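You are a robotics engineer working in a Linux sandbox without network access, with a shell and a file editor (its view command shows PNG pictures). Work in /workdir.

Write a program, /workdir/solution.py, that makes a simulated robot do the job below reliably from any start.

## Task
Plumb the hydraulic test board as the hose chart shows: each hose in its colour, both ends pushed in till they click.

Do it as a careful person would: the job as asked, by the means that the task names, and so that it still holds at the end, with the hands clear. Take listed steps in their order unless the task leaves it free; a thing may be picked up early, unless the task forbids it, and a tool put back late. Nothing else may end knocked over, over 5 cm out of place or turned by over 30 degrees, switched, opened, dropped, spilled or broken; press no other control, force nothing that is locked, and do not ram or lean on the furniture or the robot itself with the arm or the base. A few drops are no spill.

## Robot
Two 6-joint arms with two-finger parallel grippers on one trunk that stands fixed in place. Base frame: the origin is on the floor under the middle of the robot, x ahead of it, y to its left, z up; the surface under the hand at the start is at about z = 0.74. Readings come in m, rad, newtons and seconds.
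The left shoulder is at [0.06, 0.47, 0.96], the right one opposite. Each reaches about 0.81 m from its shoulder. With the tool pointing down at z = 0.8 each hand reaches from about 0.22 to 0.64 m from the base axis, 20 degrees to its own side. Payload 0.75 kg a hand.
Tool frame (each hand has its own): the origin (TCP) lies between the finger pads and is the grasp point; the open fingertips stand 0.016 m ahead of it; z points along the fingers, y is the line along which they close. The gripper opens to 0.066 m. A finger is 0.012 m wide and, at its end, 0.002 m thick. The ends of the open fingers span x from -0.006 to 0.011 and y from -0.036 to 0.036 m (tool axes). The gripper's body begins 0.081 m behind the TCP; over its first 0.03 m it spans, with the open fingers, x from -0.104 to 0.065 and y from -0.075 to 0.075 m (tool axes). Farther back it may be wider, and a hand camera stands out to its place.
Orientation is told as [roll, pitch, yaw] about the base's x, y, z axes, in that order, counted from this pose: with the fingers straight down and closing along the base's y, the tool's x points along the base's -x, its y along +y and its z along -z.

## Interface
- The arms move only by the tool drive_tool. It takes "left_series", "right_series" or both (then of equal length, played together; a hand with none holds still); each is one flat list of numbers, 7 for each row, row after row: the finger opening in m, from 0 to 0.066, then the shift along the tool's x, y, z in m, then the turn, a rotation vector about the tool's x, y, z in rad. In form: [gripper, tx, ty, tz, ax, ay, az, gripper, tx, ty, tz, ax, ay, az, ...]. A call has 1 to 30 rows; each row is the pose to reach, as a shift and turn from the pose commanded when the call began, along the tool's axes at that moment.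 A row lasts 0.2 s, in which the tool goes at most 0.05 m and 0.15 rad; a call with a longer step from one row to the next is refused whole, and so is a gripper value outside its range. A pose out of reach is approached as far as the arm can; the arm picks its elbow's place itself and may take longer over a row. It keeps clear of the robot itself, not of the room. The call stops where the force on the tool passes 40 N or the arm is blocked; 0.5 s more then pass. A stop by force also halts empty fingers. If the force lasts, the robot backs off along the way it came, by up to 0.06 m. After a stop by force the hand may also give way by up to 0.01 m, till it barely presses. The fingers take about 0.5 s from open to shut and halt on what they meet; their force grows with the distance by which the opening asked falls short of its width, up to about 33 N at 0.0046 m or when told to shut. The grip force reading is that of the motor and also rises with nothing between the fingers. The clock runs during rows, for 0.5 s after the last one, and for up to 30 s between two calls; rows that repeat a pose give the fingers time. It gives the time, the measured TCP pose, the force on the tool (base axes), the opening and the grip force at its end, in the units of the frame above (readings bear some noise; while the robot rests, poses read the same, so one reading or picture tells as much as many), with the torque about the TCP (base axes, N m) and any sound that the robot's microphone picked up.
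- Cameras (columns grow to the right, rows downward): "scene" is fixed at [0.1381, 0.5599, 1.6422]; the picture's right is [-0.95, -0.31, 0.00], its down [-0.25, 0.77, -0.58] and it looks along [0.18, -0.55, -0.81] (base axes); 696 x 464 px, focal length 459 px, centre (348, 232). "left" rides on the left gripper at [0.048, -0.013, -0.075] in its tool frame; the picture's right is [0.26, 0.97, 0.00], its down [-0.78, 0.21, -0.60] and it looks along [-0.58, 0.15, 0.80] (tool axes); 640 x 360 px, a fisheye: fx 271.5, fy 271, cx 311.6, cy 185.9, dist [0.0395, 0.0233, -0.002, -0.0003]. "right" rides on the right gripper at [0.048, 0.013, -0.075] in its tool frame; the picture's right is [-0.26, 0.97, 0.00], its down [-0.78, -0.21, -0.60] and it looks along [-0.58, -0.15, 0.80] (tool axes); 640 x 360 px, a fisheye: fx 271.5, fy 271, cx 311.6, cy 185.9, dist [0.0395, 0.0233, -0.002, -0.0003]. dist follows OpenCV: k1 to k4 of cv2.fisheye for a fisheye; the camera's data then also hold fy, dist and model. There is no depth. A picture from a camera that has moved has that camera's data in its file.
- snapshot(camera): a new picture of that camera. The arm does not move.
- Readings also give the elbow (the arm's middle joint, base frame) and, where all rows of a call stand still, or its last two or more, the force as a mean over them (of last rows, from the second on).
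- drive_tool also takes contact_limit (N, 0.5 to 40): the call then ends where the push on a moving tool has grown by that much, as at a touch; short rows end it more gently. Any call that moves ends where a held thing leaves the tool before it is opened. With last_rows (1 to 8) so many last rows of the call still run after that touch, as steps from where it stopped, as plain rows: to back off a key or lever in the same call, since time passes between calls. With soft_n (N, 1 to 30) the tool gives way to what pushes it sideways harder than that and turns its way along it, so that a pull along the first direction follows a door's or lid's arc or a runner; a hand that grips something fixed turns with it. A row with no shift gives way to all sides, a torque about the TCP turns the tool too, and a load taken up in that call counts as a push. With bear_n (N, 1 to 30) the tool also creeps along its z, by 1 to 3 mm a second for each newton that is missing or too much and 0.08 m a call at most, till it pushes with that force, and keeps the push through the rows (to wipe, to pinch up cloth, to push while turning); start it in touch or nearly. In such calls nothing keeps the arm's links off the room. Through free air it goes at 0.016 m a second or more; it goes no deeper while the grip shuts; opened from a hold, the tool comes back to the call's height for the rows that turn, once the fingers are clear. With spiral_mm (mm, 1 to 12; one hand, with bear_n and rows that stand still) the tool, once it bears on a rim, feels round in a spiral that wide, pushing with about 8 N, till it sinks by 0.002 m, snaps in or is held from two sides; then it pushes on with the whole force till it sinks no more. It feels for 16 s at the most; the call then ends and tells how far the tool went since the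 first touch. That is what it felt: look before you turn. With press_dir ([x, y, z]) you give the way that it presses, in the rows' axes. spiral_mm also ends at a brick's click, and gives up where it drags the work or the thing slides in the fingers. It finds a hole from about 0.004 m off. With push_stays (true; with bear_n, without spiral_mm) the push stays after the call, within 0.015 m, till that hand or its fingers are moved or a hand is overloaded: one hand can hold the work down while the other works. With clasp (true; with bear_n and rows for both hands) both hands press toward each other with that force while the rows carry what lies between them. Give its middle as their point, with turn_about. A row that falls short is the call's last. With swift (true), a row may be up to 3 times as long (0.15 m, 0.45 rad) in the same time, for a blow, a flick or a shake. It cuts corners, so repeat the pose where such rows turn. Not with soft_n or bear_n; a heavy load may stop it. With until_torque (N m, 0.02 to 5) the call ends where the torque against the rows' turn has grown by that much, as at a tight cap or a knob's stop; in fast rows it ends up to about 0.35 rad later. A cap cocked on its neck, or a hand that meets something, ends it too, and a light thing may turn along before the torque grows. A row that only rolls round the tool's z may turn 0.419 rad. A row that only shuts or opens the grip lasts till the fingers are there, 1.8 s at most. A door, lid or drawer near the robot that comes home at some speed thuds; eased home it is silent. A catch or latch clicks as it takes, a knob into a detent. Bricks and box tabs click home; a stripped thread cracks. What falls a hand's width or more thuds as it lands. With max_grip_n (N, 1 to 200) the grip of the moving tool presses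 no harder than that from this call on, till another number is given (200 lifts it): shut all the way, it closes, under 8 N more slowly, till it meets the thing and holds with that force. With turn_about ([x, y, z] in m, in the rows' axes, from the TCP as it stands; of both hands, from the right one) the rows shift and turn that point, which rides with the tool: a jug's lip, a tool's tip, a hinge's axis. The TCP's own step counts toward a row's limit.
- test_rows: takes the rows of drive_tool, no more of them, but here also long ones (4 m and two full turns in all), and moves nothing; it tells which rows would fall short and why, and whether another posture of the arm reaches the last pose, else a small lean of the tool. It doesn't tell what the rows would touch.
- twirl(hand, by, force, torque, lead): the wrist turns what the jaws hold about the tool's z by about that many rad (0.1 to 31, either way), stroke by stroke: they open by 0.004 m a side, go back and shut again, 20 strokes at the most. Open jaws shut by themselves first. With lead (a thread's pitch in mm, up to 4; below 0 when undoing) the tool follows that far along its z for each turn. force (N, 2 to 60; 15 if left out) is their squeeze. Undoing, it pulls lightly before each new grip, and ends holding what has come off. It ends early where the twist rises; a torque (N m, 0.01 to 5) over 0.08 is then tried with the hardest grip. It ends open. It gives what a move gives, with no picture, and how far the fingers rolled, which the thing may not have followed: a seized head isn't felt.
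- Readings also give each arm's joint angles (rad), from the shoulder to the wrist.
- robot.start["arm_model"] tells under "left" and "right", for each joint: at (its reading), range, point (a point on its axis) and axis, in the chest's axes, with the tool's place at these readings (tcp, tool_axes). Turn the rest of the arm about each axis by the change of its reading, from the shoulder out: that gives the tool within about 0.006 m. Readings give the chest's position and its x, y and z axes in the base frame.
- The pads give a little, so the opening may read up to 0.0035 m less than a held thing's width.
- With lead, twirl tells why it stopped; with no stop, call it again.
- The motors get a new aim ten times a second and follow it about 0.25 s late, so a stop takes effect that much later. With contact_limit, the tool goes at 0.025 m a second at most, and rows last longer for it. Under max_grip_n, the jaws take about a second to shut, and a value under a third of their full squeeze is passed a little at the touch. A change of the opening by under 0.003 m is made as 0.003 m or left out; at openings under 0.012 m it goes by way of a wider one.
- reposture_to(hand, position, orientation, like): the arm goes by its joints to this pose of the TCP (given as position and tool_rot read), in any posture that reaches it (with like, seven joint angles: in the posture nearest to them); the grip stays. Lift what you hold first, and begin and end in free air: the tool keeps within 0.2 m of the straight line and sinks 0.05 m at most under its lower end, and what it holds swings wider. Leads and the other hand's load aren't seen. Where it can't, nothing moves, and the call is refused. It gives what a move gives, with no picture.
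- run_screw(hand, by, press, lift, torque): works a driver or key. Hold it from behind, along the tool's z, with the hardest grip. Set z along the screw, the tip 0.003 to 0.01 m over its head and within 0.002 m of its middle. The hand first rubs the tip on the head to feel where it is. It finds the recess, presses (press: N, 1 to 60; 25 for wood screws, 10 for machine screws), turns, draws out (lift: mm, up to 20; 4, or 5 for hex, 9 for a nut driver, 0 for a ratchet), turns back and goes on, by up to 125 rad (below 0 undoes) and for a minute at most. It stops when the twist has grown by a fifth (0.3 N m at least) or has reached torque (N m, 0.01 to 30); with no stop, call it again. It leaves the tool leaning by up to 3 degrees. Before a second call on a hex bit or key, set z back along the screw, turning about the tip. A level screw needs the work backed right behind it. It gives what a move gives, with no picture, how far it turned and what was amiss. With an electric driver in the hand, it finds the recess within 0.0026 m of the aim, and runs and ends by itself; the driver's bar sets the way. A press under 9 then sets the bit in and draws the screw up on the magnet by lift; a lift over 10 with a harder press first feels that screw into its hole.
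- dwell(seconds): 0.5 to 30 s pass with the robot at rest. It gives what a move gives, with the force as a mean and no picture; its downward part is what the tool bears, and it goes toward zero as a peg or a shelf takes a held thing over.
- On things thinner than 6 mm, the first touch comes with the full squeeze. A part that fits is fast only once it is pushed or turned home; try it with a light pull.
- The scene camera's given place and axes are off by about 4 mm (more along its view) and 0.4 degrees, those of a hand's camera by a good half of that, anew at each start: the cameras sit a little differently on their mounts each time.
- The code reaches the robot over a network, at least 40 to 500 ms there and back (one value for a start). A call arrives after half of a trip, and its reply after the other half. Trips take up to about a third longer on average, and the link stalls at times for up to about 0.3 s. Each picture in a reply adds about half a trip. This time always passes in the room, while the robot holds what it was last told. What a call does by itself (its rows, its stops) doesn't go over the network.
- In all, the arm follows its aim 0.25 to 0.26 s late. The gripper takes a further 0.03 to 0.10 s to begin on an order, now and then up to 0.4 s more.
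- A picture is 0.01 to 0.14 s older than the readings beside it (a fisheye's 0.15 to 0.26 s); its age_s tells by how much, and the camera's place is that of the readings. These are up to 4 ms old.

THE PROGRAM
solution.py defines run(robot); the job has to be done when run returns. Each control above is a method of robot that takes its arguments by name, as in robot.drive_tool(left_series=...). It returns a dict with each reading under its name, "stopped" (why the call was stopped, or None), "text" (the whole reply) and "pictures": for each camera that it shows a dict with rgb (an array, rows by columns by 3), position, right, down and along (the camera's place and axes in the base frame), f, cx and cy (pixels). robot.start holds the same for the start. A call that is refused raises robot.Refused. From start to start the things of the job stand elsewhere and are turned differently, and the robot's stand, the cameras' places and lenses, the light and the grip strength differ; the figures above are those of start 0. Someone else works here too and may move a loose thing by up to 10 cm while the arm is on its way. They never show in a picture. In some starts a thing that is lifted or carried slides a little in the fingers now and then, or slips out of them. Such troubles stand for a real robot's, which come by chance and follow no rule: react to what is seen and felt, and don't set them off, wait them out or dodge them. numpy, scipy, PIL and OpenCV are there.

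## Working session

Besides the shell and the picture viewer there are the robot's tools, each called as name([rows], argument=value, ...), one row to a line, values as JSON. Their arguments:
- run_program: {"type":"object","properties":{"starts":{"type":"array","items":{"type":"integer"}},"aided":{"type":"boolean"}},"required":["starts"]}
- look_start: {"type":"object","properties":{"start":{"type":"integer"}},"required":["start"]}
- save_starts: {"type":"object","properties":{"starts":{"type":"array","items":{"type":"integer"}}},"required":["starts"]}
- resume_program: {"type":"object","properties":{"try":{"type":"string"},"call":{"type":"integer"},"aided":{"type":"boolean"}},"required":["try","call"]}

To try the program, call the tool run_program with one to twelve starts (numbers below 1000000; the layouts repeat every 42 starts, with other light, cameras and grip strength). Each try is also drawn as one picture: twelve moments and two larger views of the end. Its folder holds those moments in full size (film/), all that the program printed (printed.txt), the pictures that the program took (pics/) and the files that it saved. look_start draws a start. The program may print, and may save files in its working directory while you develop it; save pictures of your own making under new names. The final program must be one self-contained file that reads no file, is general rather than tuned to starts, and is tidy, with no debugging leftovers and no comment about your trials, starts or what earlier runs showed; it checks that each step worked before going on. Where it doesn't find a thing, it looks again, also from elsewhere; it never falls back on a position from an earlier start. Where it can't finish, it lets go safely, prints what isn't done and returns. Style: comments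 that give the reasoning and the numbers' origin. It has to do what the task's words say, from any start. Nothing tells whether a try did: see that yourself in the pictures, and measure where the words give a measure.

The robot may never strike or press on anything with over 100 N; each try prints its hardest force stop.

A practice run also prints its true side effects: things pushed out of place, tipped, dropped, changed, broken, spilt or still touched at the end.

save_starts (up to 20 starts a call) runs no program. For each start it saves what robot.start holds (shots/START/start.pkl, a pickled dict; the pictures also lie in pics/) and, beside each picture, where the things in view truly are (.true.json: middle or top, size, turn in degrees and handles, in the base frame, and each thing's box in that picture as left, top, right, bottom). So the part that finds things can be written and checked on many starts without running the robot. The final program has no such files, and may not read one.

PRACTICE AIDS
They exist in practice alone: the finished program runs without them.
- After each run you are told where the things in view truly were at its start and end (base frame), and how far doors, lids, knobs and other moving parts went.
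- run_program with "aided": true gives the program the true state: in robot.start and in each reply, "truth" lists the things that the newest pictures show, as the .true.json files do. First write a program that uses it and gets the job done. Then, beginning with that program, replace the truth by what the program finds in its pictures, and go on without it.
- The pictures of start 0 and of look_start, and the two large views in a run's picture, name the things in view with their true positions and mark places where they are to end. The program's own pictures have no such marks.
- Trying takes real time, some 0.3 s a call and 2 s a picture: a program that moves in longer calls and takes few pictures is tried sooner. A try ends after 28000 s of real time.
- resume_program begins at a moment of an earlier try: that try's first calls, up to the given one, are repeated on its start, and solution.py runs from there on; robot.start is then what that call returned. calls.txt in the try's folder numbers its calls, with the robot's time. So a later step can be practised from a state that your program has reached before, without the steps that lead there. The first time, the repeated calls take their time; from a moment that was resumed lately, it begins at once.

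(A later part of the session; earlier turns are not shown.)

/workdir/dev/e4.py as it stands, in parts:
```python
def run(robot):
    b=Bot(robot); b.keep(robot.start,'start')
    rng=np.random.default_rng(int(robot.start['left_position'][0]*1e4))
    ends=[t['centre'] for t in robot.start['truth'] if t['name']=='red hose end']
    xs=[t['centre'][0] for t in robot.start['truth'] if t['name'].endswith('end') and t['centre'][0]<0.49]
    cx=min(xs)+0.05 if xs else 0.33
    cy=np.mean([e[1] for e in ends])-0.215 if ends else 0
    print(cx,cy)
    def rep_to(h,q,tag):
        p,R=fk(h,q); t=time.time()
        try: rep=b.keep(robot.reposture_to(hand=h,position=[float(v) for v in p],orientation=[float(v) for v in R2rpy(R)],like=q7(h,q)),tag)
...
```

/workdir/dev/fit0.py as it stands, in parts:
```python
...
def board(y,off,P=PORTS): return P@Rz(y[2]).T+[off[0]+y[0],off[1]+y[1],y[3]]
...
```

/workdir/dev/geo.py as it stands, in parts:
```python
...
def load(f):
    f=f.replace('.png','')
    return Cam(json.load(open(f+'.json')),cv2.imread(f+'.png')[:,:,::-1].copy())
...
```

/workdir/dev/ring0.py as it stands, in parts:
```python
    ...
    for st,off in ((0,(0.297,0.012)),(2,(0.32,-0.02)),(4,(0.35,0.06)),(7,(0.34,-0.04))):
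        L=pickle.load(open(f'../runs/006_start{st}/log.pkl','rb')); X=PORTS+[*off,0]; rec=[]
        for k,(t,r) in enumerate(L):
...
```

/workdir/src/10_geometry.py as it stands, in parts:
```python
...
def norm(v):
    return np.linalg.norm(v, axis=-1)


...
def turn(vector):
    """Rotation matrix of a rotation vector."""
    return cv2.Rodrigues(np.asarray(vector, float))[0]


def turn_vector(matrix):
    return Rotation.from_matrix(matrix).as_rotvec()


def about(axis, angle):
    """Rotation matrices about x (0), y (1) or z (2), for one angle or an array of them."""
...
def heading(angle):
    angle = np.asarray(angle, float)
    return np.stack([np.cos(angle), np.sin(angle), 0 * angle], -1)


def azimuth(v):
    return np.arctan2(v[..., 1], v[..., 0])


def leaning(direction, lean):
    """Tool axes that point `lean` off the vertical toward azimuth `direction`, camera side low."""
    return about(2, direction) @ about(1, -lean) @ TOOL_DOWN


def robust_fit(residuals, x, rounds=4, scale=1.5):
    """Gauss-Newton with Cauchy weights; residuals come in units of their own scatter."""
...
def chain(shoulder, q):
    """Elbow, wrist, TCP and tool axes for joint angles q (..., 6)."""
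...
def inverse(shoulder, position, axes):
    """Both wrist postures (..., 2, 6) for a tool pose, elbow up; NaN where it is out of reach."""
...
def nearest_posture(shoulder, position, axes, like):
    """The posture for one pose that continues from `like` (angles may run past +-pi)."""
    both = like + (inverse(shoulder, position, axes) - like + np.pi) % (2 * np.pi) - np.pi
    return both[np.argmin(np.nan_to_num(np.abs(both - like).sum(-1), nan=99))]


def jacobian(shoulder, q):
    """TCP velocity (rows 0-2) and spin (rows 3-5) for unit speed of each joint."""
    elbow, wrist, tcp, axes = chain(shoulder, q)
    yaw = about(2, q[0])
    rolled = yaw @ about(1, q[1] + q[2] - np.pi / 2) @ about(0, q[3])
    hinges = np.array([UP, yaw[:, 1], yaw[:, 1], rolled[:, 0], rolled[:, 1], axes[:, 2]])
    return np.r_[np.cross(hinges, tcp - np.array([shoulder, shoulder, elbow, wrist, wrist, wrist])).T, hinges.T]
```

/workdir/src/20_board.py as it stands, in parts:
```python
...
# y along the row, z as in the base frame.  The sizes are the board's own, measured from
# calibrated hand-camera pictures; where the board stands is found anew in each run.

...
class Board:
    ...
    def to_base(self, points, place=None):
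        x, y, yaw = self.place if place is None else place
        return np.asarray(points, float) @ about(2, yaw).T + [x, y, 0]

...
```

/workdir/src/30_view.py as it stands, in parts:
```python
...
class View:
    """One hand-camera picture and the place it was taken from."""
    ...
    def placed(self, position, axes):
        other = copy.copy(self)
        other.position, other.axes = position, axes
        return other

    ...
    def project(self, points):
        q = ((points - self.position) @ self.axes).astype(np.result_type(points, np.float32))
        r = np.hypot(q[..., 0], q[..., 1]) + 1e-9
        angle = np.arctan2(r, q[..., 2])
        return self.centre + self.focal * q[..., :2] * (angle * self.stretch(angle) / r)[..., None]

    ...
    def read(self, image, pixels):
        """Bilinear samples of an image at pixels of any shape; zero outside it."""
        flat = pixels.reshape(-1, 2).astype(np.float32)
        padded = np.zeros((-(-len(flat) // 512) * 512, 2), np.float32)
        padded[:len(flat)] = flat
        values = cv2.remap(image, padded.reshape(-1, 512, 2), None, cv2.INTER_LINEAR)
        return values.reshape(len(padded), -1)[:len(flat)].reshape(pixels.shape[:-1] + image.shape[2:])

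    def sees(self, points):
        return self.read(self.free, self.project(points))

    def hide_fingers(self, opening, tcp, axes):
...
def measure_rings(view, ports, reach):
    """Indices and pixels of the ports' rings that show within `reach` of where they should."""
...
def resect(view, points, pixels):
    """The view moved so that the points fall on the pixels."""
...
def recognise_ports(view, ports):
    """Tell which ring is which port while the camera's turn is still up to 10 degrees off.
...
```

View /workdir/v/a.png

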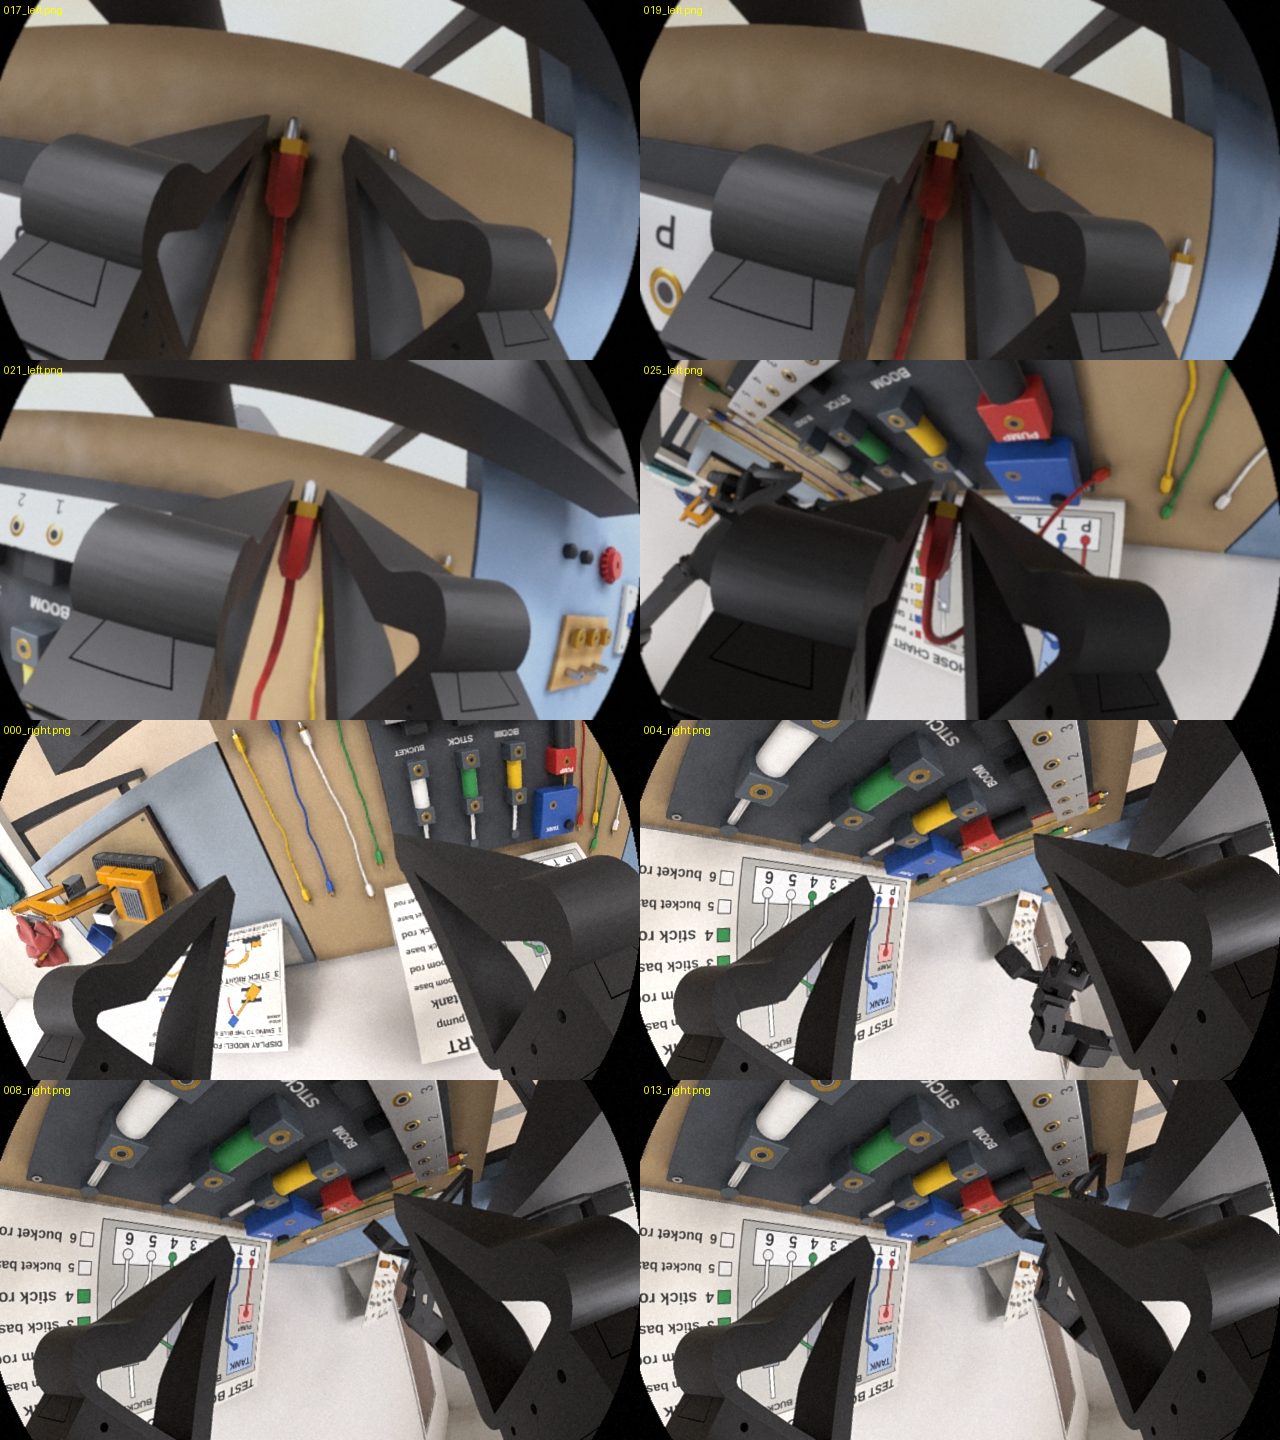

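```bash
cd /workdir; cat > src/50_arm.py <<'E'


# ------------------------------------------------------------------ arms
# The readings come from the motors.  The true joint angles differ from them by a constant, and
# the camera sits a little off its given mount; both are fitted from pictures of the ports.
# Outside this class, all poses and joint angles are true ones.

# A joint comes to rest short of its aim by its friction, and the loaded ones sag (rad).
FRICTION = np.array([1.3, 14.3, 8.2, 4.5, 4.7, 4.3]) / 1000
SAG = np.array([0, 18, 5.5, 0, 0, 0]) / 1000
STIFFNESS = np.array([43, 265, 227, 10.4, 37, 10.4])        # N m / rad
OPEN = 0.066


def numbers(values):
    return [float(v) for v in np.ravel(values)]


class Arm:
    def __init__(self, robot, side):
        self.robot, self.side = robot, side
        self.outward = 1 if side == "left" else -1
        self.signs = np.array([-1, 1, 1, -1, 1, -1]) if side == "left" else np.ones(6)
        self.shoulder = np.array([0.06, 0.47 * self.outward, 0.96])
        self.errors = np.zeros(12)          # joint offsets, the camera's shift and its turn
        self.sag, self.friction, self.way = SAG.copy(), FRICTION.copy(), np.zeros(6)
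        self.note(robot.start)
        self.command, self.opening = self.read - self.sag, min(self.width, OPEN)
        camera = View(robot.start["pictures"][side])
        _, _, tcp, axes = chain(self.shoulder, self.read)
        self.mount = (camera.position - tcp) @ axes, axes.T @ camera.axes

    def note(self, reply):
        axes = Rotation.from_euler("xyz", reply[f"{self.side}_tool_rot"]).as_matrix() @ TOOL_DOWN
        rough = np.delete(reply[f"{self.side}_joint angles"], 2) * self.signs
        self.read = self.angles(reply[f"{self.side}_position"], axes, rough)
        self.width = reply[f"{self.side}_gripper_width"]
        self.force = np.array(reply[f"{self.side}_ft_force"])
        self.reply = reply
        return reply

    def angles(self, position, axes, rough):
        """Read joint angles (noise 2 mrad), sharpened by the read pose (0.1 mm, 0.5 mrad)."""
        q, weight = rough, np.repeat([1e4, 2e3], 3)
        for _ in range(3):
            _, _, tcp, now = chain(self.shoulder, q)
            miss = np.r_[weight * np.r_[position - tcp, turn_vector(axes @ now.T)], 200 * (rough - q)]
            q = q + np.linalg.lstsq(np.r_[weight[:, None] * jacobian(self.shoulder, q), 200 * np.eye(6)],
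                                    miss, rcond=None)[0]
        return q

    @property
    def q(self):
        return self.read + self.errors[:6]

    @property
    def pose(self):
        return chain(self.shoulder, self.q)[2:]

    def posture(self, position, axes):
        return nearest_posture(self.shoulder, position, axes, self.q)

    # -------------------------------------------------------------- seeing

    def camera(self, read, errors):
        _, _, tcp, axes = chain(self.shoulder, read + errors[:6])
        return tcp + axes @ (self.mount[0] + errors[6:9]), axes @ turn(errors[9:]) @ self.mount[1]

    def view_of(self, picture):
        view = View(picture)
        # The arm creeps a little after a move; the camera's place is fresher than the reading.
        axes = view.axes @ self.mount[1].T
        self.read = self.angles(view.position - axes @ self.mount[0], axes, self.read)
        view.arm, view.angles, view.opening = self, self.read, self.width
        return self.replace(view)

    def replace(self, view):
        """Put a view where the present calibration says it was taken."""
        view.position, view.axes = self.camera(view.angles, self.errors)
        view.tool = chain(self.shoulder, view.angles + self.errors[:6])[2:]
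        view.hide_fingers(view.opening, *view.tool)
        return view

    def look(self):
        return self.view_of(self.robot.snapshot(camera=self.side)["pictures"][self.side])

    # -------------------------------------------------------------- moving

    def line(self, start, goal, count):
        """Postures that carry the TCP straight from `start` to `goal` while the wrist's joints
        turn evenly, which also leads smoothly past the stretched wrist."""
        share = np.linspace(0, 1, count + 1)[1:, None]
        path = start + share * (goal - start)
        a, b = chain(self.shoulder, np.array([start, goal]))[2]
        for _ in range(4):
            tcp = chain(self.shoulder, path)[2]
            jac = np.stack([(chain(self.shoulder, path + 1e-5 * e)[2] - tcp) / 1e-5 for e in np.eye(6)[:3]], -1)
            step = np.linalg.solve(np.swapaxes(jac, 1, 2) @ jac + 1e-4 * np.eye(3),
                                   np.swapaxes(jac, 1, 2) @ (a + share * (b - a) - tcp)[..., None])
            path[:, :3] += np.clip(step[..., 0], -0.4, 0.4)
        return path

    def route(self, postures, pace):
        """One posture a row through the given ones; `pace` is the TCP's step in metres."""
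        path = [self.q[None]]
        for goal in postures:
            start = path[-1][-1]
            fine = np.r_[start[None], self.line(start, goal, 12)]
            _, _, tcp, axes = chain(self.shoulder, fine)
            turned = Rotation.from_matrix(np.swapaxes(axes[:-1], 1, 2) @ axes[1:]).magnitude()
            # A row may turn the tool by 0.15 rad; the rest is room for the friction lead.
            rows = max(norm(np.diff(tcp, axis=0)).max() / pace, turned.max() / 0.11,
                       np.abs(np.diff(fine, axis=0)).max() / 0.17)
            path.append(self.line(start, goal, max(1, int(np.ceil(12 * rows)))))
        return np.concatenate(path[1:])

    def aims(self, path):
        """What to command so that the joints, lagging by friction and sag, follow `path`."""
        aims, way, turned_at = [], self.way.copy(), self.q
        for q in path:
            moved = np.abs(q - turned_at) > 0.0012
            way = np.where(moved, np.sign(q - turned_at), way)
            turned_at = np.where(moved, q, turned_at)
            aims.append(q - self.errors[:6] - self.sag + self.friction * way)
        self.way = way
        return np.array(aims)

    def send(self, aims, **options):
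        """Drive through commanded joint angles, 30 rows a call, until something stops the arm."""
        _, _, tcp, axes = chain(self.shoulder, np.r_[self.command[None], aims])
        steps = np.maximum(norm(np.diff(tcp, axis=0)) / 0.047,
                           Rotation.from_matrix(np.swapaxes(axes[:-1], 1, 2) @ axes[1:]).magnitude() / 0.14)
        aims = np.concatenate([np.linspace(a, b, int(n) + 2)[1:]
                               for a, b, n in zip([self.command, *aims], aims, steps)])
        for part in np.array_split(aims, -(-len(aims) // 30)):
            _, _, tcp, axes = chain(self.shoulder, np.r_[self.command[None], part])
            rows = np.c_[np.full(len(part), self.opening), (tcp[1:] - tcp[0]) @ axes[0],
                         turn_vector(axes[0].T @ axes[1:])]
            before = self.read
            reply = self.note(self.robot.drive_tool(**{f"{self.side}_series": numbers(rows)}, **options))
            if reply["stopped"]:
                self.command = self.read.copy()
                return False
            self.command = part[-1]
        return True

    def move(self, *postures, pace=0.035, opening=None, rest=1, learn=True, **options):
        if opening is not None:
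            self.opening = float(np.clip(opening, 0, OPEN))
        start, path = self.q, self.route(postures, pace)
        aims = self.aims(path)
        done = self.send(np.r_[aims, np.tile(aims[-1], (rest, 1))], **options)
        miss = self.q - path[-1]
        if done and learn and np.abs(miss).max() < 0.025:
            clear = np.abs(path[-1] - path[max(0, len(path) - 6)] if len(path) > 5 else path[-1] - start) > 0.01
            self.sag += 0.3 * miss * clear
            self.friction = np.clip(self.friction - 0.15 * miss * clear * self.way, 0.3 * FRICTION, 2 * FRICTION)
        return done

    def swing(self, posture):
        """Go by the joints.  This also tells the robot afresh what is commanded."""
        aim = self.aims([posture])[0]
        _, _, tcp, axes = chain(self.shoulder, aim)
        reply = self.note(self.robot.reposture_to(
            hand=self.side, position=numbers(tcp), like=numbers(np.insert(aim * self.signs, 2, 0)),
            orientation=numbers(Rotation.from_matrix(axes @ TOOL_DOWN).as_euler("xyz"))))
        self.command = self.read.copy() if reply["stopped"] else aim
        return not reply["stopped"]

    def grip(self, opening):
        self.opening = float(np.clip(opening, 0, OPEN))
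        self.send(np.tile(self.command, (2, 1)))
E
cat > src/55_calibration.py <<'E'


# ------------------------------------------------------------------ calibration

# What is known beforehand: joint offsets (rad), the camera's shift (m) and turn (rad).
ERROR_SPREAD = np.repeat([0.025, 0.07, 0.003, 0.005], 3)


class Calibration:
    """Fits both arms' errors and the board's place to all port rings seen so far."""

    def __init__(self, arms, board):
        self.arms, self.board, self.sightings = arms, board, []

    def count(self, arm):
        return sum(view.arm is arm for view, _, _ in self.sightings)

    def add(self, view):
        ports = self.board.to_base(PORT_POINTS)
        if self.count(view.arm) < 3:
            indices, pixels = recognise_ports(view, ports)
        else:
            indices, pixels = measure_rings(view, ports, 0.009)
            if len(indices) >= 4:
                indices, pixels = measure_rings(resect(view, ports[indices], pixels), ports, 0.002)
        if len(indices) < 4:
            return False
        kept = copy.copy(view)
        kept.rgb = kept.free = kept.maps = None
        self.sightings.append((kept, indices, pixels))
        self.fit()
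        view.arm.replace(view)
        return True

    def misses(self, x):
        ports = self.board.to_base(PORT_POINTS, x[24:])
        errors = dict(zip(self.arms, (x[:12], x[12:24])))
        return [view.placed(*view.arm.camera(view.angles, errors[view.arm])).project(ports[indices]) - pixels
                for view, indices, pixels in self.sightings]

    def fit(self):
        def residuals(x):
            return np.r_[np.concatenate(self.misses(x)).ravel() / 0.6, x[:24] / np.tile(ERROR_SPREAD, 2) / 2,
                         (x[24:] - Board().place) / 0.2]

        x = robust_fit(residuals, np.r_[self.arms[0].errors, self.arms[1].errors, self.board.place],
                       rounds=5 if len(self.sightings) < 8 else 2, scale=2.5)
        self.arms[0].errors, self.arms[1].errors, self.board.place = x[:12], x[12:24], x[24:]
E
cat > dev/t.py <<'E'
import glob,pickle,time
exec(''.join(open(f).read() for f in sorted(glob.glob('../src/[1-5]*.py'))))
np.set_printoptions(precision=4,suppress=True,linewidth=200)
class R: pass
for st in (0,2,4,7):
    L=pickle.load(open(f'../runs/006_start{st}/log.pkl','rb')); r=R(); r.start=L[0][1]
    arms=[Arm(r,'left'),Arm(r,'right')]; b=Board(); c=Calibration(arms,b)
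    for a in arms:
        t=time.time(); ok=c.add(a.view_of(r.start['pictures'][a.side])); print(ok,round(time.time()-t,2),b.place)
    n={a:0 for a in arms}
    for tag,rep in L[1:]:
        for a in arms:
            if 'left_position' in rep: a.note(rep)
            if a.side in rep['pictures']:
                t=time.time(); ok=c.add(a.view_of(rep['pictures'][a.side])); n[a]+=1
                if n[a] in (1,2,3,5,8,26): print(st,a.side,n[a],c.count(a),ok,len(c.sightings[-1][1]),'%.2fs'%(time.time()-t),(a.errors*np.repeat([57.3,57.3,1000,57.3],3)).round(1),b.place)
    print(np.percentile([np.sqrt((m**2).mean()) for m in c.misses(np.r_[arms[0].errors,arms[1].errors,b.place])],[50,90,100]))
E
cd dev; python3 t.py
```

```text
True 0.21 [0.3111 0.0267 0.0221]
True 0.17 [0.2991 0.0163 0.0133]
0 left 1 1 False 6 0.09s [-1.6  0.5 -0.2  6.1  0.5 -0.6  0.2 -1.1 -0.3 -0.  -0.   0. ] [0.2991 0.0163 0.0133]
0 left 2 2 True 5 0.19s [-2.   0.2  0.3  6.2  0.2 -1.6  0.8  1.2  0.1 -0.1  0.1 -0. ] [0.2964 0.0169 0.0242]
0 left 3 3 True 5 0.19s [-1.4  0.2  0.3  5.9  0.2  0.7 -1.7  2.6  0.3 -0.2 -0.2 -0. ] [ 0.3002  0.0225 -0.0046]
0 left 5 5 True 6 0.07s [-1.6  1.  -0.6  5.9  0.   0.4 -0.8  3.  -2.3 -0.5 -0.3 -0. ] [ 0.3015  0.0192 -0.0011]
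0 left 8 8 True 6 0.05s [-1.4  0.4  0.2  5.8  0.   0.3 -1.3  1.5 -1.1 -0.5 -0.  -0. ] [0.299  0.0204 0.0042]
0 left 26 24 True 8 0.10s [-1.5  0.5  0.   5.8  0.1  0.2 -0.6  2.2 -0.5 -0.3 -0.  -0. ] [0.2996 0.0205 0.0021]
0 right 1 2 True 11 0.26s [ 0.9  0.1 -0.1 -0.9  1.8  5.3  1.5  0.5 -0.3  0.1 -0.   0. ] [ 0.2937  0.0174 -0.0109]
0 right 2 3 True 10 0.25s [ 0.7  1.9 -2.7 -0.9  2.5  4.6  2.7  1.9 -2.6  0.5 -0.1  0. ] [0.2989 0.02   0.0007]
0 right 3 4 True 7 0.11s [ 0.8  1.8 -2.4 -1.1  2.4  4.8  3.9  1.6 -3.4  0.5 -0.2  0. ] [ 0.2985  0.0198 -0.    ]
0 right 5 6 True 7 0.11s [ 0.8  1.2 -2.3 -1.   3.   5.   3.5  4.   0.9  0.6 -0.1  0. ] [ 0.2953  0.0179 -0.0066]
0 right 8 9 True 7 0.11s [ 0.8  0.4 -1.  -1.3  2.   4.8  2.7  1.9  1.9  0.2 -0.1  0. ] [ 0.2956  0.0175 -0.0044]
0 right 26 26 True 5 0.17s [ 0.8  0.4 -1.  -1.4  2.1  4.7  2.6  0.7  1.  -0.1 -0.2  0. ] [ 0.2954  0.0159 -0.0005]
[0.6308 0.9868 1.3135]
True 0.19 [ 0.3078 -0.0296 -0.0361]
True 0.18 [ 0.3058 -0.0315 -0.0362]
2 left 1 2 True 9 0.20s [-0.9 -0.1 -0.2  2.3 -1.5 -4.1  1.6  0.7  0.1  0.  -0.1 -0. ] [ 0.3038 -0.0371 -0.0035]
2 left 2 3 True 4 0.17s [-1.   0.  -0.3  2.4 -1.6 -4.2  1.8  1.8 -0.8 -0.  -0.1 -0. ] [ 0.3039 -0.0367 -0.0042]
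2 left 3 3 False 4 0.02s [-1.   0.  -0.3  2.4 -1.6 -4.2  1.8  1.8 -0.8 -0.  -0.1 -0. ] [ 0.3039 -0.0367 -0.0042]
2 left 5 5 True 5 0.07s [-1.1  0.2 -0.4  2.2 -1.5 -4.3  1.1  1.9 -1.6 -0.1 -0.1 -0. ] [ 0.3037 -0.0371 -0.0021]
2 left 8 8 True 9 0.05s [-1.1  0.1 -0.2  2.4 -1.6 -4.3  1.6  2.7 -2.  -0.2 -0.  -0. ] [ 0.3031 -0.0353 -0.0033]
2 left 26 24 True 6 0.09s [-1.1  0.  -0.1  2.5 -1.7 -4.2  1.7  2.3 -1.6 -0.  -0.1 -0. ] [ 0.3035 -0.0353 -0.0057]
2 right 1 2 True 10 0.25s [-1.2  0.7 -0.2  0.6 -0.6 -2.  -0.4  3.6  0.1 -0.1 -0.1 -0. ] [ 0.3051 -0.0346 -0.0026]
2 right 2 3 True 5 0.22s [-0.5  0.6 -0.2  0.7 -0.2 -1.2 -1.9 -0.1  0.7 -0.1 -0.3 -0. ] [ 0.3032 -0.0355 -0.0064]
2 right 3 4 True 7 0.10s [-0.4  0.1  0.4  0.7 -0.3 -0.9 -1.2  0.2  1.5 -0.1 -0.3 -0. ] [ 0.3008 -0.0367 -0.0111]
2 right 5 6 True 8 0.11s [-0.3  0.7  0.4  0.8 -0.6 -0.8 -2.8  0.6 -2.9  0.2 -0.2 -0. ] [ 0.3004 -0.0368 -0.0121]
2 right 8 9 True 11 0.12s [-0.5 -0.6  1.   0.6 -0.4 -0.9 -0.1  1.1  4.5 -0.1 -0.4 -0. ] [ 0.2997 -0.0375 -0.0126]
2 right 26 23 True 6 0.15s [-0.5 -0.1  0.5  0.5 -0.2 -0.9 -1.2  0.4  2.8 -0.3 -0.3 -0. ] [ 0.3008 -0.0373 -0.0096]
[0.3525 0.8433 3.021 ]
False 0.17 [0.34 0.   0.  ]
False 0.16 [0.34 0.   0.  ]
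4 left 1 1 True 5 0.15s [-0.3 -0.1 -0.   3.1  0.6  1.9 -0.1 -0.  -0.1  0.   0.   0. ] [0.3589 0.0588 0.0495]
4 left 2 2 True 7 0.18s [-0.1 -0.9  1.   2.6  1.6  4.1  3.2 -2.  -3.   0.1  0.   0. ] [0.3434 0.0684 0.0115]
4 left 3 3 True 7 0.18s [-0.1 -0.8  1.1  2.6  1.2  4.   4.   2.1 -4.4  0.2 -0.1 -0. ] [0.348  0.0707 0.0142]
4 left 5 5 True 8 0.06s [-0.1 -0.2  0.4  2.7  1.8  4.2  4.1  1.7 -6.   0.1 -0.2  0. ] [0.3477 0.071  0.0102]
4 left 8 8 True 8 0.05s [-0.1 -0.6  0.8  2.8  1.8  4.4  3.7  2.  -6.4  0.2 -0.  -0. ] [0.3456 0.0728 0.0052]
4 left 26 23 True 9 0.09s [-0.1 -0.   0.1  2.5  1.7  4.2  3.1  1.8 -6.2  0.1 -0.   0. ] [0.3486 0.0689 0.0116]
4 right 1 1 True 11 0.23s [-0.3 -0.3 -0.5  1.7  1.1  2.  -0.4  0.5  0.   0.   0.   0. ] [0.3457 0.0668 0.0045]
4 right 2 2 True 9 0.23s [ 0.3 -1.2  0.7  1.2  1.7  3.5  0.2  0.2  2.6 -0.1  0.1  0. ] [ 0.3413  0.0637 -0.0064]
4 right 3 3 True 7 0.19s [ 0.1 -0.4 -0.   0.6  1.5  3.4 -1.3  0.  -0.1 -0.4  0.3  0. ] [0.3441 0.0657 0.0004]
4 right 5 5 True 7 0.10s [ 0.1 -0.1 -0.4  0.6  1.6  3.2 -1.7 -0.5 -0.6 -0.5  0.1  0. ] [0.3451 0.066  0.0035]
4 right 8 8 True 6 0.10s [ 0.1  0.  -0.6  0.6  1.7  3.1 -1.6 -0.8 -0.8 -0.6  0.2  0. ] [0.3455 0.0661 0.0046]
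4 right 26 26 True 7 0.16s [ 0.1 -0.  -0.6  0.6  1.7  3.  -1.  -0.7 -1.1 -0.4  0.   0. ] [0.3457 0.0657 0.0054]
[0.7325 1.3374 3.8228]
False 0.18 [0.34 0.   0.  ]
True 0.18 [ 0.3451 -0.0463  0.0267]
7 left 1 1 True 4 0.18s [-0.3 -0.3 -0.3 -0.1 -0.  -6.9 -0.6  0.3 -0.2  0.   0.  -0. ] [ 0.3491 -0.0424 -0.0005]
7 left 2 2 True 9 0.19s [-0.3  0.2 -0.8 -0.3  0.4 -6.7  1.3  0.7 -0.7 -0.1 -0.  -0. ] [ 0.3491 -0.0412 -0.0036]
7 left 3 2 False 9 0.10s [-0.3  0.2 -0.8 -0.3  0.4 -6.7  1.3  0.7 -0.7 -0.1 -0.  -0. ] [ 0.3491 -0.0412 -0.0036]
7 left 5 4 True 6 0.07s [-0.3 -0.1 -0.2 -0.2  0.  -6.6  3.2  0.2 -2.5 -0.1 -0.2 -0. ] [ 0.3475 -0.0381 -0.0047]
7 left 8 7 True 10 0.05s [-0.2 -0.1  0.2 -0.5 -0.4 -6.4  2.5 -0.5 -3.9 -0.2  0.1 -0. ] [ 0.3475 -0.0384 -0.0052]
7 left 26 22 True 6 0.10s [-0.1 -0.   0.2 -0.5 -0.5 -6.4  2.4 -1.1 -4.4 -0.2 -0.  -0. ] [ 0.3472 -0.0386 -0.0034]
7 right 1 2 True 9 0.25s [ 0.9  0.1  0.3 -3.6  1.5  3.6  1.9  1.9  0.3  0.1 -0.2  0. ] [ 0.3446 -0.0401 -0.0086]
7 right 2 3 True 7 0.25s [ 0.2  0.9  0.3 -3.   0.9  2.7 -0.4  2.3 -5.9  0.4 -0.2 -0. ] [ 0.3468 -0.0389 -0.0041]
7 right 3 4 True 8 0.10s [ 0.5  0.9  0.4 -3.2  1.   3.   0.   0.4 -6.7  0.  -0.2  0. ] [ 0.3457 -0.0396 -0.0063]
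7 right 5 6 True 5 0.11s [ 0.3  0.8  0.4 -3.   1.1  2.9  0.2  1.7 -5.7  0.2 -0.3  0. ] [ 0.3448 -0.0398 -0.0083]
7 right 8 9 True 7 0.12s [ 0.1  0.3  0.7 -2.8  1.1  2.7  0.7  2.5 -2.1  0.2 -0.4 -0. ] [ 0.3443 -0.04   -0.0095]
7 right 26 27 True 6 0.17s [ 0.2  0.1  0.9 -2.9  1.1  2.9  0.3  1.6 -1.7  0.  -0.3  0. ] [ 0.3438 -0.0402 -0.0105]
[0.389  0.8537 1.6716]
```

```bash
cd /workdir/dev; df -h /workdir | tail -1; cat > t.py <<'E'
import glob,pickle,time
exec(''.join(open(f).read() for f in sorted(glob.glob('../src/[1-5]*.py'))))
np.set_printoptions(precision=3,suppress=True,linewidth=200)
class R: pass
r=R(); r.start=pickle.load(open('../shots/0/start.pkl','rb'))
arms=[Arm(r,'left'),Arm(r,'right')]; b=Board(); b.place=np.array([0.35,-0.01,0])
V={a:a.view_of(r.start['pictures'][a.side]) for a in arms}
def pose(a,c,place):
    x,y,z,az,lean,roll=c; s=a.outward
    return b.to_base([x,s*y,z],place),leaning(-s*az*DEG,lean*DEG)@about(2,s*roll*DEG)
def sol(a,c,place):
    q=inverse(a.shoulder,*pose(a,c,place))[0]
    return q if np.all(q>JOINT_MIN+0.2) and np.all(q<JOINT_MAX-0.2) and q[2]>0.45 and q[4]>0.25 and abs(q[3])<1.7 and abs(q[5])<2.5 else None
def info(a,q):
    def px(x): return V[a].placed(*a.camera(q,x[:12])).project(b.to_base(PORT_POINTS,b.place+x[12:]))
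    v=V[a].placed(*a.camera(q,np.zeros(12))); P=b.to_base(PORT_POINTS); o=v.position-P
    ok=(dot(o,o)/o[:,2]<0.45)&np.all([v.sees(P+0.012*heading(k))>0.9 for k in (0,1.57,3.14,4.7)],0)
    J=np.stack([(px(1e-6*e)-px(0*e))[ok].ravel()/1e-6 for e in np.eye(15)],1)/0.7
    # per-picture pose noise
    N=J[:,:6]*0.0015; C=np.eye(len(J))+N@N.T
    return J.T@np.linalg.solve(C,J) if ok.sum() else np.zeros((15,15)),ok.sum(),(ok[8:]).sum()
rng=np.random.default_rng(1); C=[]
while len(C)<1500:
    c=(rng.integers(-2,13)*0.01,rng.integers(-4,18)*0.01,rng.choice([0.86,0.88,0.9,0.93]),rng.integers(-1,13)*10,rng.integers(-3,6)*10,rng.integers(-9,10)*10)
    if abs(c[4])>30 and abs(c[5])>30: continue
    if any(sol(a,c,p) is None for a in arms for p in ((0.29,0.07,0),(0.29,-0.07,0),(0.4,0.05,0),(0.4,-0.05,0))): continue
    p,R_=pose(arms[0],c,(0.29,0,0)); pts=p+np.array([[0,0,0.016],[-0.11,0,-0.1],[0.065,0,-0.09],[0,0.075,-0.09],[0,-0.075,-0.09],[0,0,-0.24]])@R_.T
    if pts[:,2].min()<0.84 or pts[:,0].max()>0.29+0.25 or ((pts[:,0]<0.23)&(pts[:,2]<0.9)).any(): continue
    I=[info(a,sol(a,c,b.place)) for a in arms]
    if min(i[1] for i in I)>=6 and min(i[2] for i in I)>=2: C.append((c,I))
T=[]
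for a in arms:
    s=a.outward; M=np.zeros((15,15)); n=0
    for p,R_ in [([0.33,0.2*s,0.75],leaning(np.pi,0.65)),([0.4,0.4*s,0.75],leaning(np.pi,0.65)),([0.6,0.3*s,0.75],leaning(0,0.65)@about(2,np.pi)),([0.35,0,0.79],leaning(-s*0.7,0.9)),([0.5,0.05*s,0.79],leaning(-s*1.2,0.9))]:
        R_=leaning(azimuth(R_[:,2]),-0.65)@np.eye(3) if False else R_
        for q in inverse(a.shoulder,np.array(p),R_)[:1]:
            if np.isnan(q).any(): continue
            J=np.zeros((6,15)); J[:,:6]=jacobian(a.shoulder,q); J[0,12]=J[1,13]=-1; J[3:]*=0.1; M+=J.T@J; n+=1
            J=np.zeros((3,15)); J[:,6:9]=np.eye(3); M+=2*J.T@J
    T.append(M/n)
P0=np.diag(1/np.r_[ERROR_SPREAD,0.1,0.1,0.1]**2)
def cost(S): return np.sqrt(np.mean([np.trace(T[k]@np.linalg.inv(P0+sum(C[i][1][k][0] for i in S))) for k in (0,1)]))*1000
for n in (4,5,6,8):
    S=list(range(n))
    for it in range(2):
        for j in range(n): S[j]=min(range(len(C)),key=lambda i:cost(S[:j]+[i]+S[j+1:]))
    print(n,cost(S))
    for i in S: print('  ',[round(float(v),2) for v in C[i][0]],[k[1] for k in C[i][1]],sol(arms[1],C[i][0],b.place))
E
timeout 550 python3 t.py
```

```text
/dev/vda        252G  1.9G   80G   3% /
4 7.479672644864877
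   [0.01, -0.02, 0.88, 0.0, 40.0, -10.0] [np.int64(7), np.int64(7)] [ 1.227  0.682  1.308 -0.78   1.036  1.775]
   [0.02, 0.02, 0.86, 90.0, 20.0, 70.0] [np.int64(8), np.int64(8)] [ 0.876  0.578  1.445  0.291  0.868 -2.078]
   [0.03, 0.07, 0.86, 110.0, 30.0, -80.0] [np.int64(9), np.int64(9)] [ 0.696  0.535  1.577  0.623  0.937 -0.181]
   [0.0, 0.13, 0.9, 100.0, -30.0, -20.0] [np.int64(9), np.int64(10)] [ 1.004  0.622  1.275 -0.345  1.643 -0.347]
5 7.388979824062438
   [0.01, -0.02, 0.88, 0.0, 40.0, -10.0] [np.int64(7), np.int64(7)] [ 1.227  0.682  1.308 -0.78   1.036  1.775]
   [0.06, 0.04, 0.86, 110.0, 30.0, 30.0] [np.int64(6), np.int64(6)] [ 0.704  0.663  1.343  0.582  1.021 -2.022]
   [-0.01, 0.01, 0.9, 90.0, 50.0, -30.0] [np.int64(6), np.int64(6)] [ 0.815  0.399  1.835  1.27   0.583 -1.236]
   [0.01, 0.14, 0.86, 80.0, -20.0, 50.0] [np.int64(8), np.int64(8)] [ 0.893  0.62   1.369 -0.167  1.463 -1.332]
   [0.04, 0.17, 0.86, 10.0, -20.0, 0.0] [np.int64(7), np.int64(7)] [0.65  0.625 1.359 0.158 1.472 0.435]
6 7.34231685082107
   [0.01, -0.02, 0.88, 0.0, 40.0, -10.0] [np.int64(7), np.int64(7)] [ 1.227  0.682  1.308 -0.78   1.036  1.775]
   [0.06, 0.04, 0.86, 110.0, 30.0, 30.0] [np.int64(6), np.int64(6)] [ 0.704  0.663  1.343  0.582  1.021 -2.022]
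   [0.06, 0.03, 0.86, 20.0, 30.0, -70.0] [np.int64(8), np.int64(7)] [ 0.996  0.563  1.526 -0.498  0.683  2.201]
   [-0.02, 0.09, 0.88, 120.0, -30.0, 0.0] [np.int64(10), np.int64(10)] [ 1.122  0.644  1.306 -0.427  1.512 -0.878]
   [0.04, 0.17, 0.86, 10.0, -20.0, 0.0] [np.int64(7), np.int64(7)] [0.65  0.625 1.359 0.158 1.472 0.435]
   [-0.01, 0.01, 0.9, 90.0, 50.0, -30.0] [np.int64(6), np.int64(6)] [ 0.815  0.399  1.835  1.27   0.583 -1.236]
8 7.269451109254141
   [0.01, -0.02, 0.88, 0.0, 40.0, -10.0] [np.int64(7), np.int64(7)] [ 1.227  0.682  1.308 -0.78   1.036  1.775]
   [0.02, 0.01, 0.86, 90.0, 20.0, -90.0] [np.int64(12), np.int64(12)] [0.889 0.602 1.401 0.283 0.883 0.737]
   [0.06, 0.04, 0.86, 110.0, 30.0, 30.0] [np.int64(6), np.int64(6)] [ 0.704  0.663  1.343  0.582  1.021 -2.022]
   [-0.02, 0.09, 0.88, 120.0, -30.0, 0.0] [np.int64(10), np.int64(10)] [ 1.122  0.644  1.306 -0.427  1.512 -0.878]
   [0.04, 0.17, 0.86, 10.0, -20.0, 0.0] [np.int64(7), np.int64(7)] [0.65  0.625 1.359 0.158 1.472 0.435]
   [-0.01, 0.01, 0.9, 90.0, 50.0, -30.0] [np.int64(6), np.int64(6)] [ 0.815  0.399  1.835  1.27   0.583 -1.236]
   [0.06, 0.16, 0.9, 120.0, -30.0, 40.0] [np.int64(7), np.int64(6)] [ 0.911  0.559  1.385 -0.487  1.43  -1.755]
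   [0.06, 0.04, 0.86, 110.0, 30.0, 30.0] [np.int64(6), np.int64(6)] [ 0.704  0.663  1.343  0.582  1.021 -2.022]
```

```bash
cd /workdir; cat >> src/55_calibration.py <<'E'


# Places over the board (x, y toward the arm's own side, z; azimuth inward, lean and roll in
# degrees) that show many rings and between them turn every wrist joint far both ways.
CALIBRATION_POSES = [(0.0, 0.13, 0.9, 100, -30, -20), (0.03, 0.07, 0.86, 110, 30, -80),
                     (0.02, 0.02, 0.86, 90, 20, 70), (-0.01, 0.01, 0.9, 90, 50, -30),
                     (0.01, -0.02, 0.88, 0, 40, -10), (0.04, 0.17, 0.86, 10, -20, 0)]
E
cat > dev/harness.py <<'E'


# ---- development harness (not part of the final program)
import pickle, time, traceback, os
np.set_printoptions(precision=4, suppress=True, linewidth=200)
_inner_run = run
class Rec:
    def __init__(s, robot, past=()):
        s.r = robot; s.Refused = robot.Refused; s.log = [('start', {}, s.slim(robot.start))]; s.start = robot.start
    def slim(s, rep):
        rep = dict(rep); rep['pictures'] = {k: {**p, 'rgb': int(np.asarray(p['rgb'], np.int64).sum())} for k, p in rep.get('pictures', {}).items()}
        return rep
    def __getattr__(s, name):
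        def call(**kw):
            try: rep = getattr(s.r, name)(**kw)
            except s.Refused as e:
                s.log.append((name, kw, str(e))); raise
            s.log.append((name, kw, s.slim(rep)))
            if 't' in rep: NOW[0] = rep['t']
            NOW[1] += 1
            return rep
        return call
NOW = [0, 0]; LOG = []
def log(*a):
    LOG.append('%d %.0fs ' % (NOW[1], NOW[0]) + ' '.join(('%.4f' % x if isinstance(x, float) else str(x)) for x in a))
def said(rep):
    return ' | '.join(l for l in rep['text'].split('\n') if not l.startswith(('left_', 'right_', 'chest', 't:')))
def run(robot):
    r = Rec(robot); t0 = time.time(); c0 = time.process_time()
    try: _inner_run(r)
    except Exception: print(traceback.format_exc()[-1500:]); log(traceback.format_exc())
    finally:
        log('real %.0f cpu %.0f' % (time.time() - t0, time.process_time() - c0))
        pickle.dump(r.log, open('log.pkl', 'wb')); open('log.txt', 'w').write('\n'.join(LOG) + '\n')
E
cat > dev/mk.sh <<'E'
#!/bin/bash
# mk.sh experiment.py : library + experiment + harness -> solution.py
cd /workdir; cat src/[1-5]*.py dev/$1 dev/harness.py > solution.py; python3 -m py_compile solution.py
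E
chmod +x dev/mk.sh
cat > dev/x1.py <<'E'

def ik(arm,p,R,like=None):
    both=inverse(arm.shoulder,np.array(p,float),R); like=arm.q if like is None else like
    ok=[q for q in both if np.all(q>JOINT_MIN+0.05) and np.all(q<JOINT_MAX-0.05)]
    return min(ok,key=lambda q:np.abs(q-like).sum()+2*abs(q[3]))
def go(arm,p,R,tag='',**kw):
    q=ik(arm,p,R); ok=arm.move(q,**kw); tp,tR=arm.pose
    log(tag,arm.side,ok,'err',((tp-p)*1000).round(1),(turn_vector(tR@R.T)/DEG).round(1),'q',q.round(2),'dq',((arm.q-q)*1000).round(0),'F',arm.force,arm.reply['stopped'])
def park(a): go(a,[0.36,0.42*a.outward,0.98],TOOL_DOWN,'park')
def run(robot):
    log('files',os.path.exists('/workdir/src'),os.getcwd(),os.cpu_count())
    arms=L,Rr=[Arm(robot,'left'),Arm(robot,'right')]; b=Board(); c=Calibration(arms,b)
    for a in arms: c.add(a.view_of(robot.start['pictures'][a.side]))
    park(Rr)
    for a in arms:
        s=a.outward
        for x,y,z,az,lean,roll in CALIBRATION_POSES:
            go(a,b.to_base([x,s*y,z]),leaning(-s*az*DEG,lean*DEG)@about(2,s*roll*DEG),'cal')
            ok=c.add(a.look()); log(ok,len(c.sightings[-1][1]),(a.errors*np.repeat([57.3,57.3,1000,57.3],3)).round(1),b.place)
        park(a)
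    log([np.sqrt((m**2).mean()).round(2) for m in c.misses(np.r_[L.errors,Rr.errors,b.place])])
    pickle.dump(dict(e=[a.errors for a in arms],b=b.place,s=[(a.sag,a.friction) for a in arms]),open('state.pkl','wb'))
    # the left hand, seen by the right camera
    go(Rr,[0.33,-0.12,0.93],leaning(90*DEG,90*DEG),'watch')
    for az,lean,roll,g in ((0,0,0,0.066),(0,0,0,0.012),(-90,0,0,0.066),(-90,0,0,0.012),(-90,50,0,0.012),(-180,0,0,0.012)):
        go(L,[0.36,0.06,0.86 if lean==0 else 0.9]+np.array([0,0.0 if lean else 0.02,0]),leaning(az*DEG,lean*DEG),'show',opening=g); Rr.look()
    park(L)
    go(Rr,[0.36,-0.2,0.9],leaning(110*DEG,50*DEG),'stand'); Rr.look()
    go(Rr,[0.36,-0.33,0.88],leaning(80*DEG,75*DEG),'chart'); Rr.look()
    park(Rr)
    log(L.sag,L.friction,Rr.sag,Rr.friction)
E
dev/mk.sh x1.py
```

```text
(no output)
```

run_program(starts=[0], aided=true)

```text
start 0: the program ran to its end; ended at 124 s after 47 calls; force stops 0; side effects: none; picture: runs/008_start0/film.png
truly, at the start (base frame, m): red hose middle [0.396, 0.22, 0.743]; red hose end middle [0.249, 0.219, 0.746], turned -89.0 degrees; red hose end middle [0.542, 0.225, 0.746], turned -89.0 degrees; blue hose middle [0.411, -0.287, 0.743]; blue hose end middle [0.265, -0.282, 0.746], turned -91.0 degrees; blue hose end middle [0.558, -0.289, 0.746], turned -91.0 degrees; yellow hose middle [0.399, 0.265, 0.743]; yellow hose end middle [0.253, 0.259, 0.746], turned -89.0 degrees; yellow hose end middle [0.546, 0.267, 0.746], turned -88.0 degrees; yellow hose middle [0.416, -0.337, 0.743]; yellow hose end middle [0.27, -0.341, 0.746], turned -89.0 degrees; yellow hose end middle [0.562, -0.337, 0.746], turned -89.0 degrees; green hose middle [0.461, 0.29, 0.743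]; green hose end middle [0.315, 0.306, 0.746], turned -96.0 degrees; green hose end middle [0.606, 0.278, 0.746], turned -96.0 degrees; green hose middle [0.379, -0.196, 0.743]
truly, at the end (base frame, m): red hose middle [0.396, 0.22, 0.743]; red hose end middle [0.249, 0.219, 0.746], turned -89.0 degrees; red hose end middle [0.542, 0.225, 0.746], turned -89.0 degrees; blue hose middle [0.411, -0.287, 0.743]; blue hose end middle [0.265, -0.282, 0.746], turned -91.0 degrees; blue hose end middle [0.558, -0.289, 0.746], turned -91.0 degrees; yellow hose middle [0.399, 0.265, 0.743]; yellow hose end middle [0.253, 0.259, 0.746], turned -89.0 degrees; yellow hose end middle [0.546, 0.267, 0.746], turned -88.0 degrees; yellow hose middle [0.416, -0.337, 0.743]; yellow hose end middle [0.27, -0.341, 0.746], turned -89.0 degrees; yellow hose end middle [0.562, -0.337, 0.746], turned -89.0 degrees; green hose middle [0.461, 0.29, 0.743]; green hose end middle [0.315, 0.306, 0.746], turned -96.0 degrees; green hose end middle [0.606, 0.278, 0.746], turned -96.0 degrees; green hose middle [0.379, -0.196, 0.743]
```

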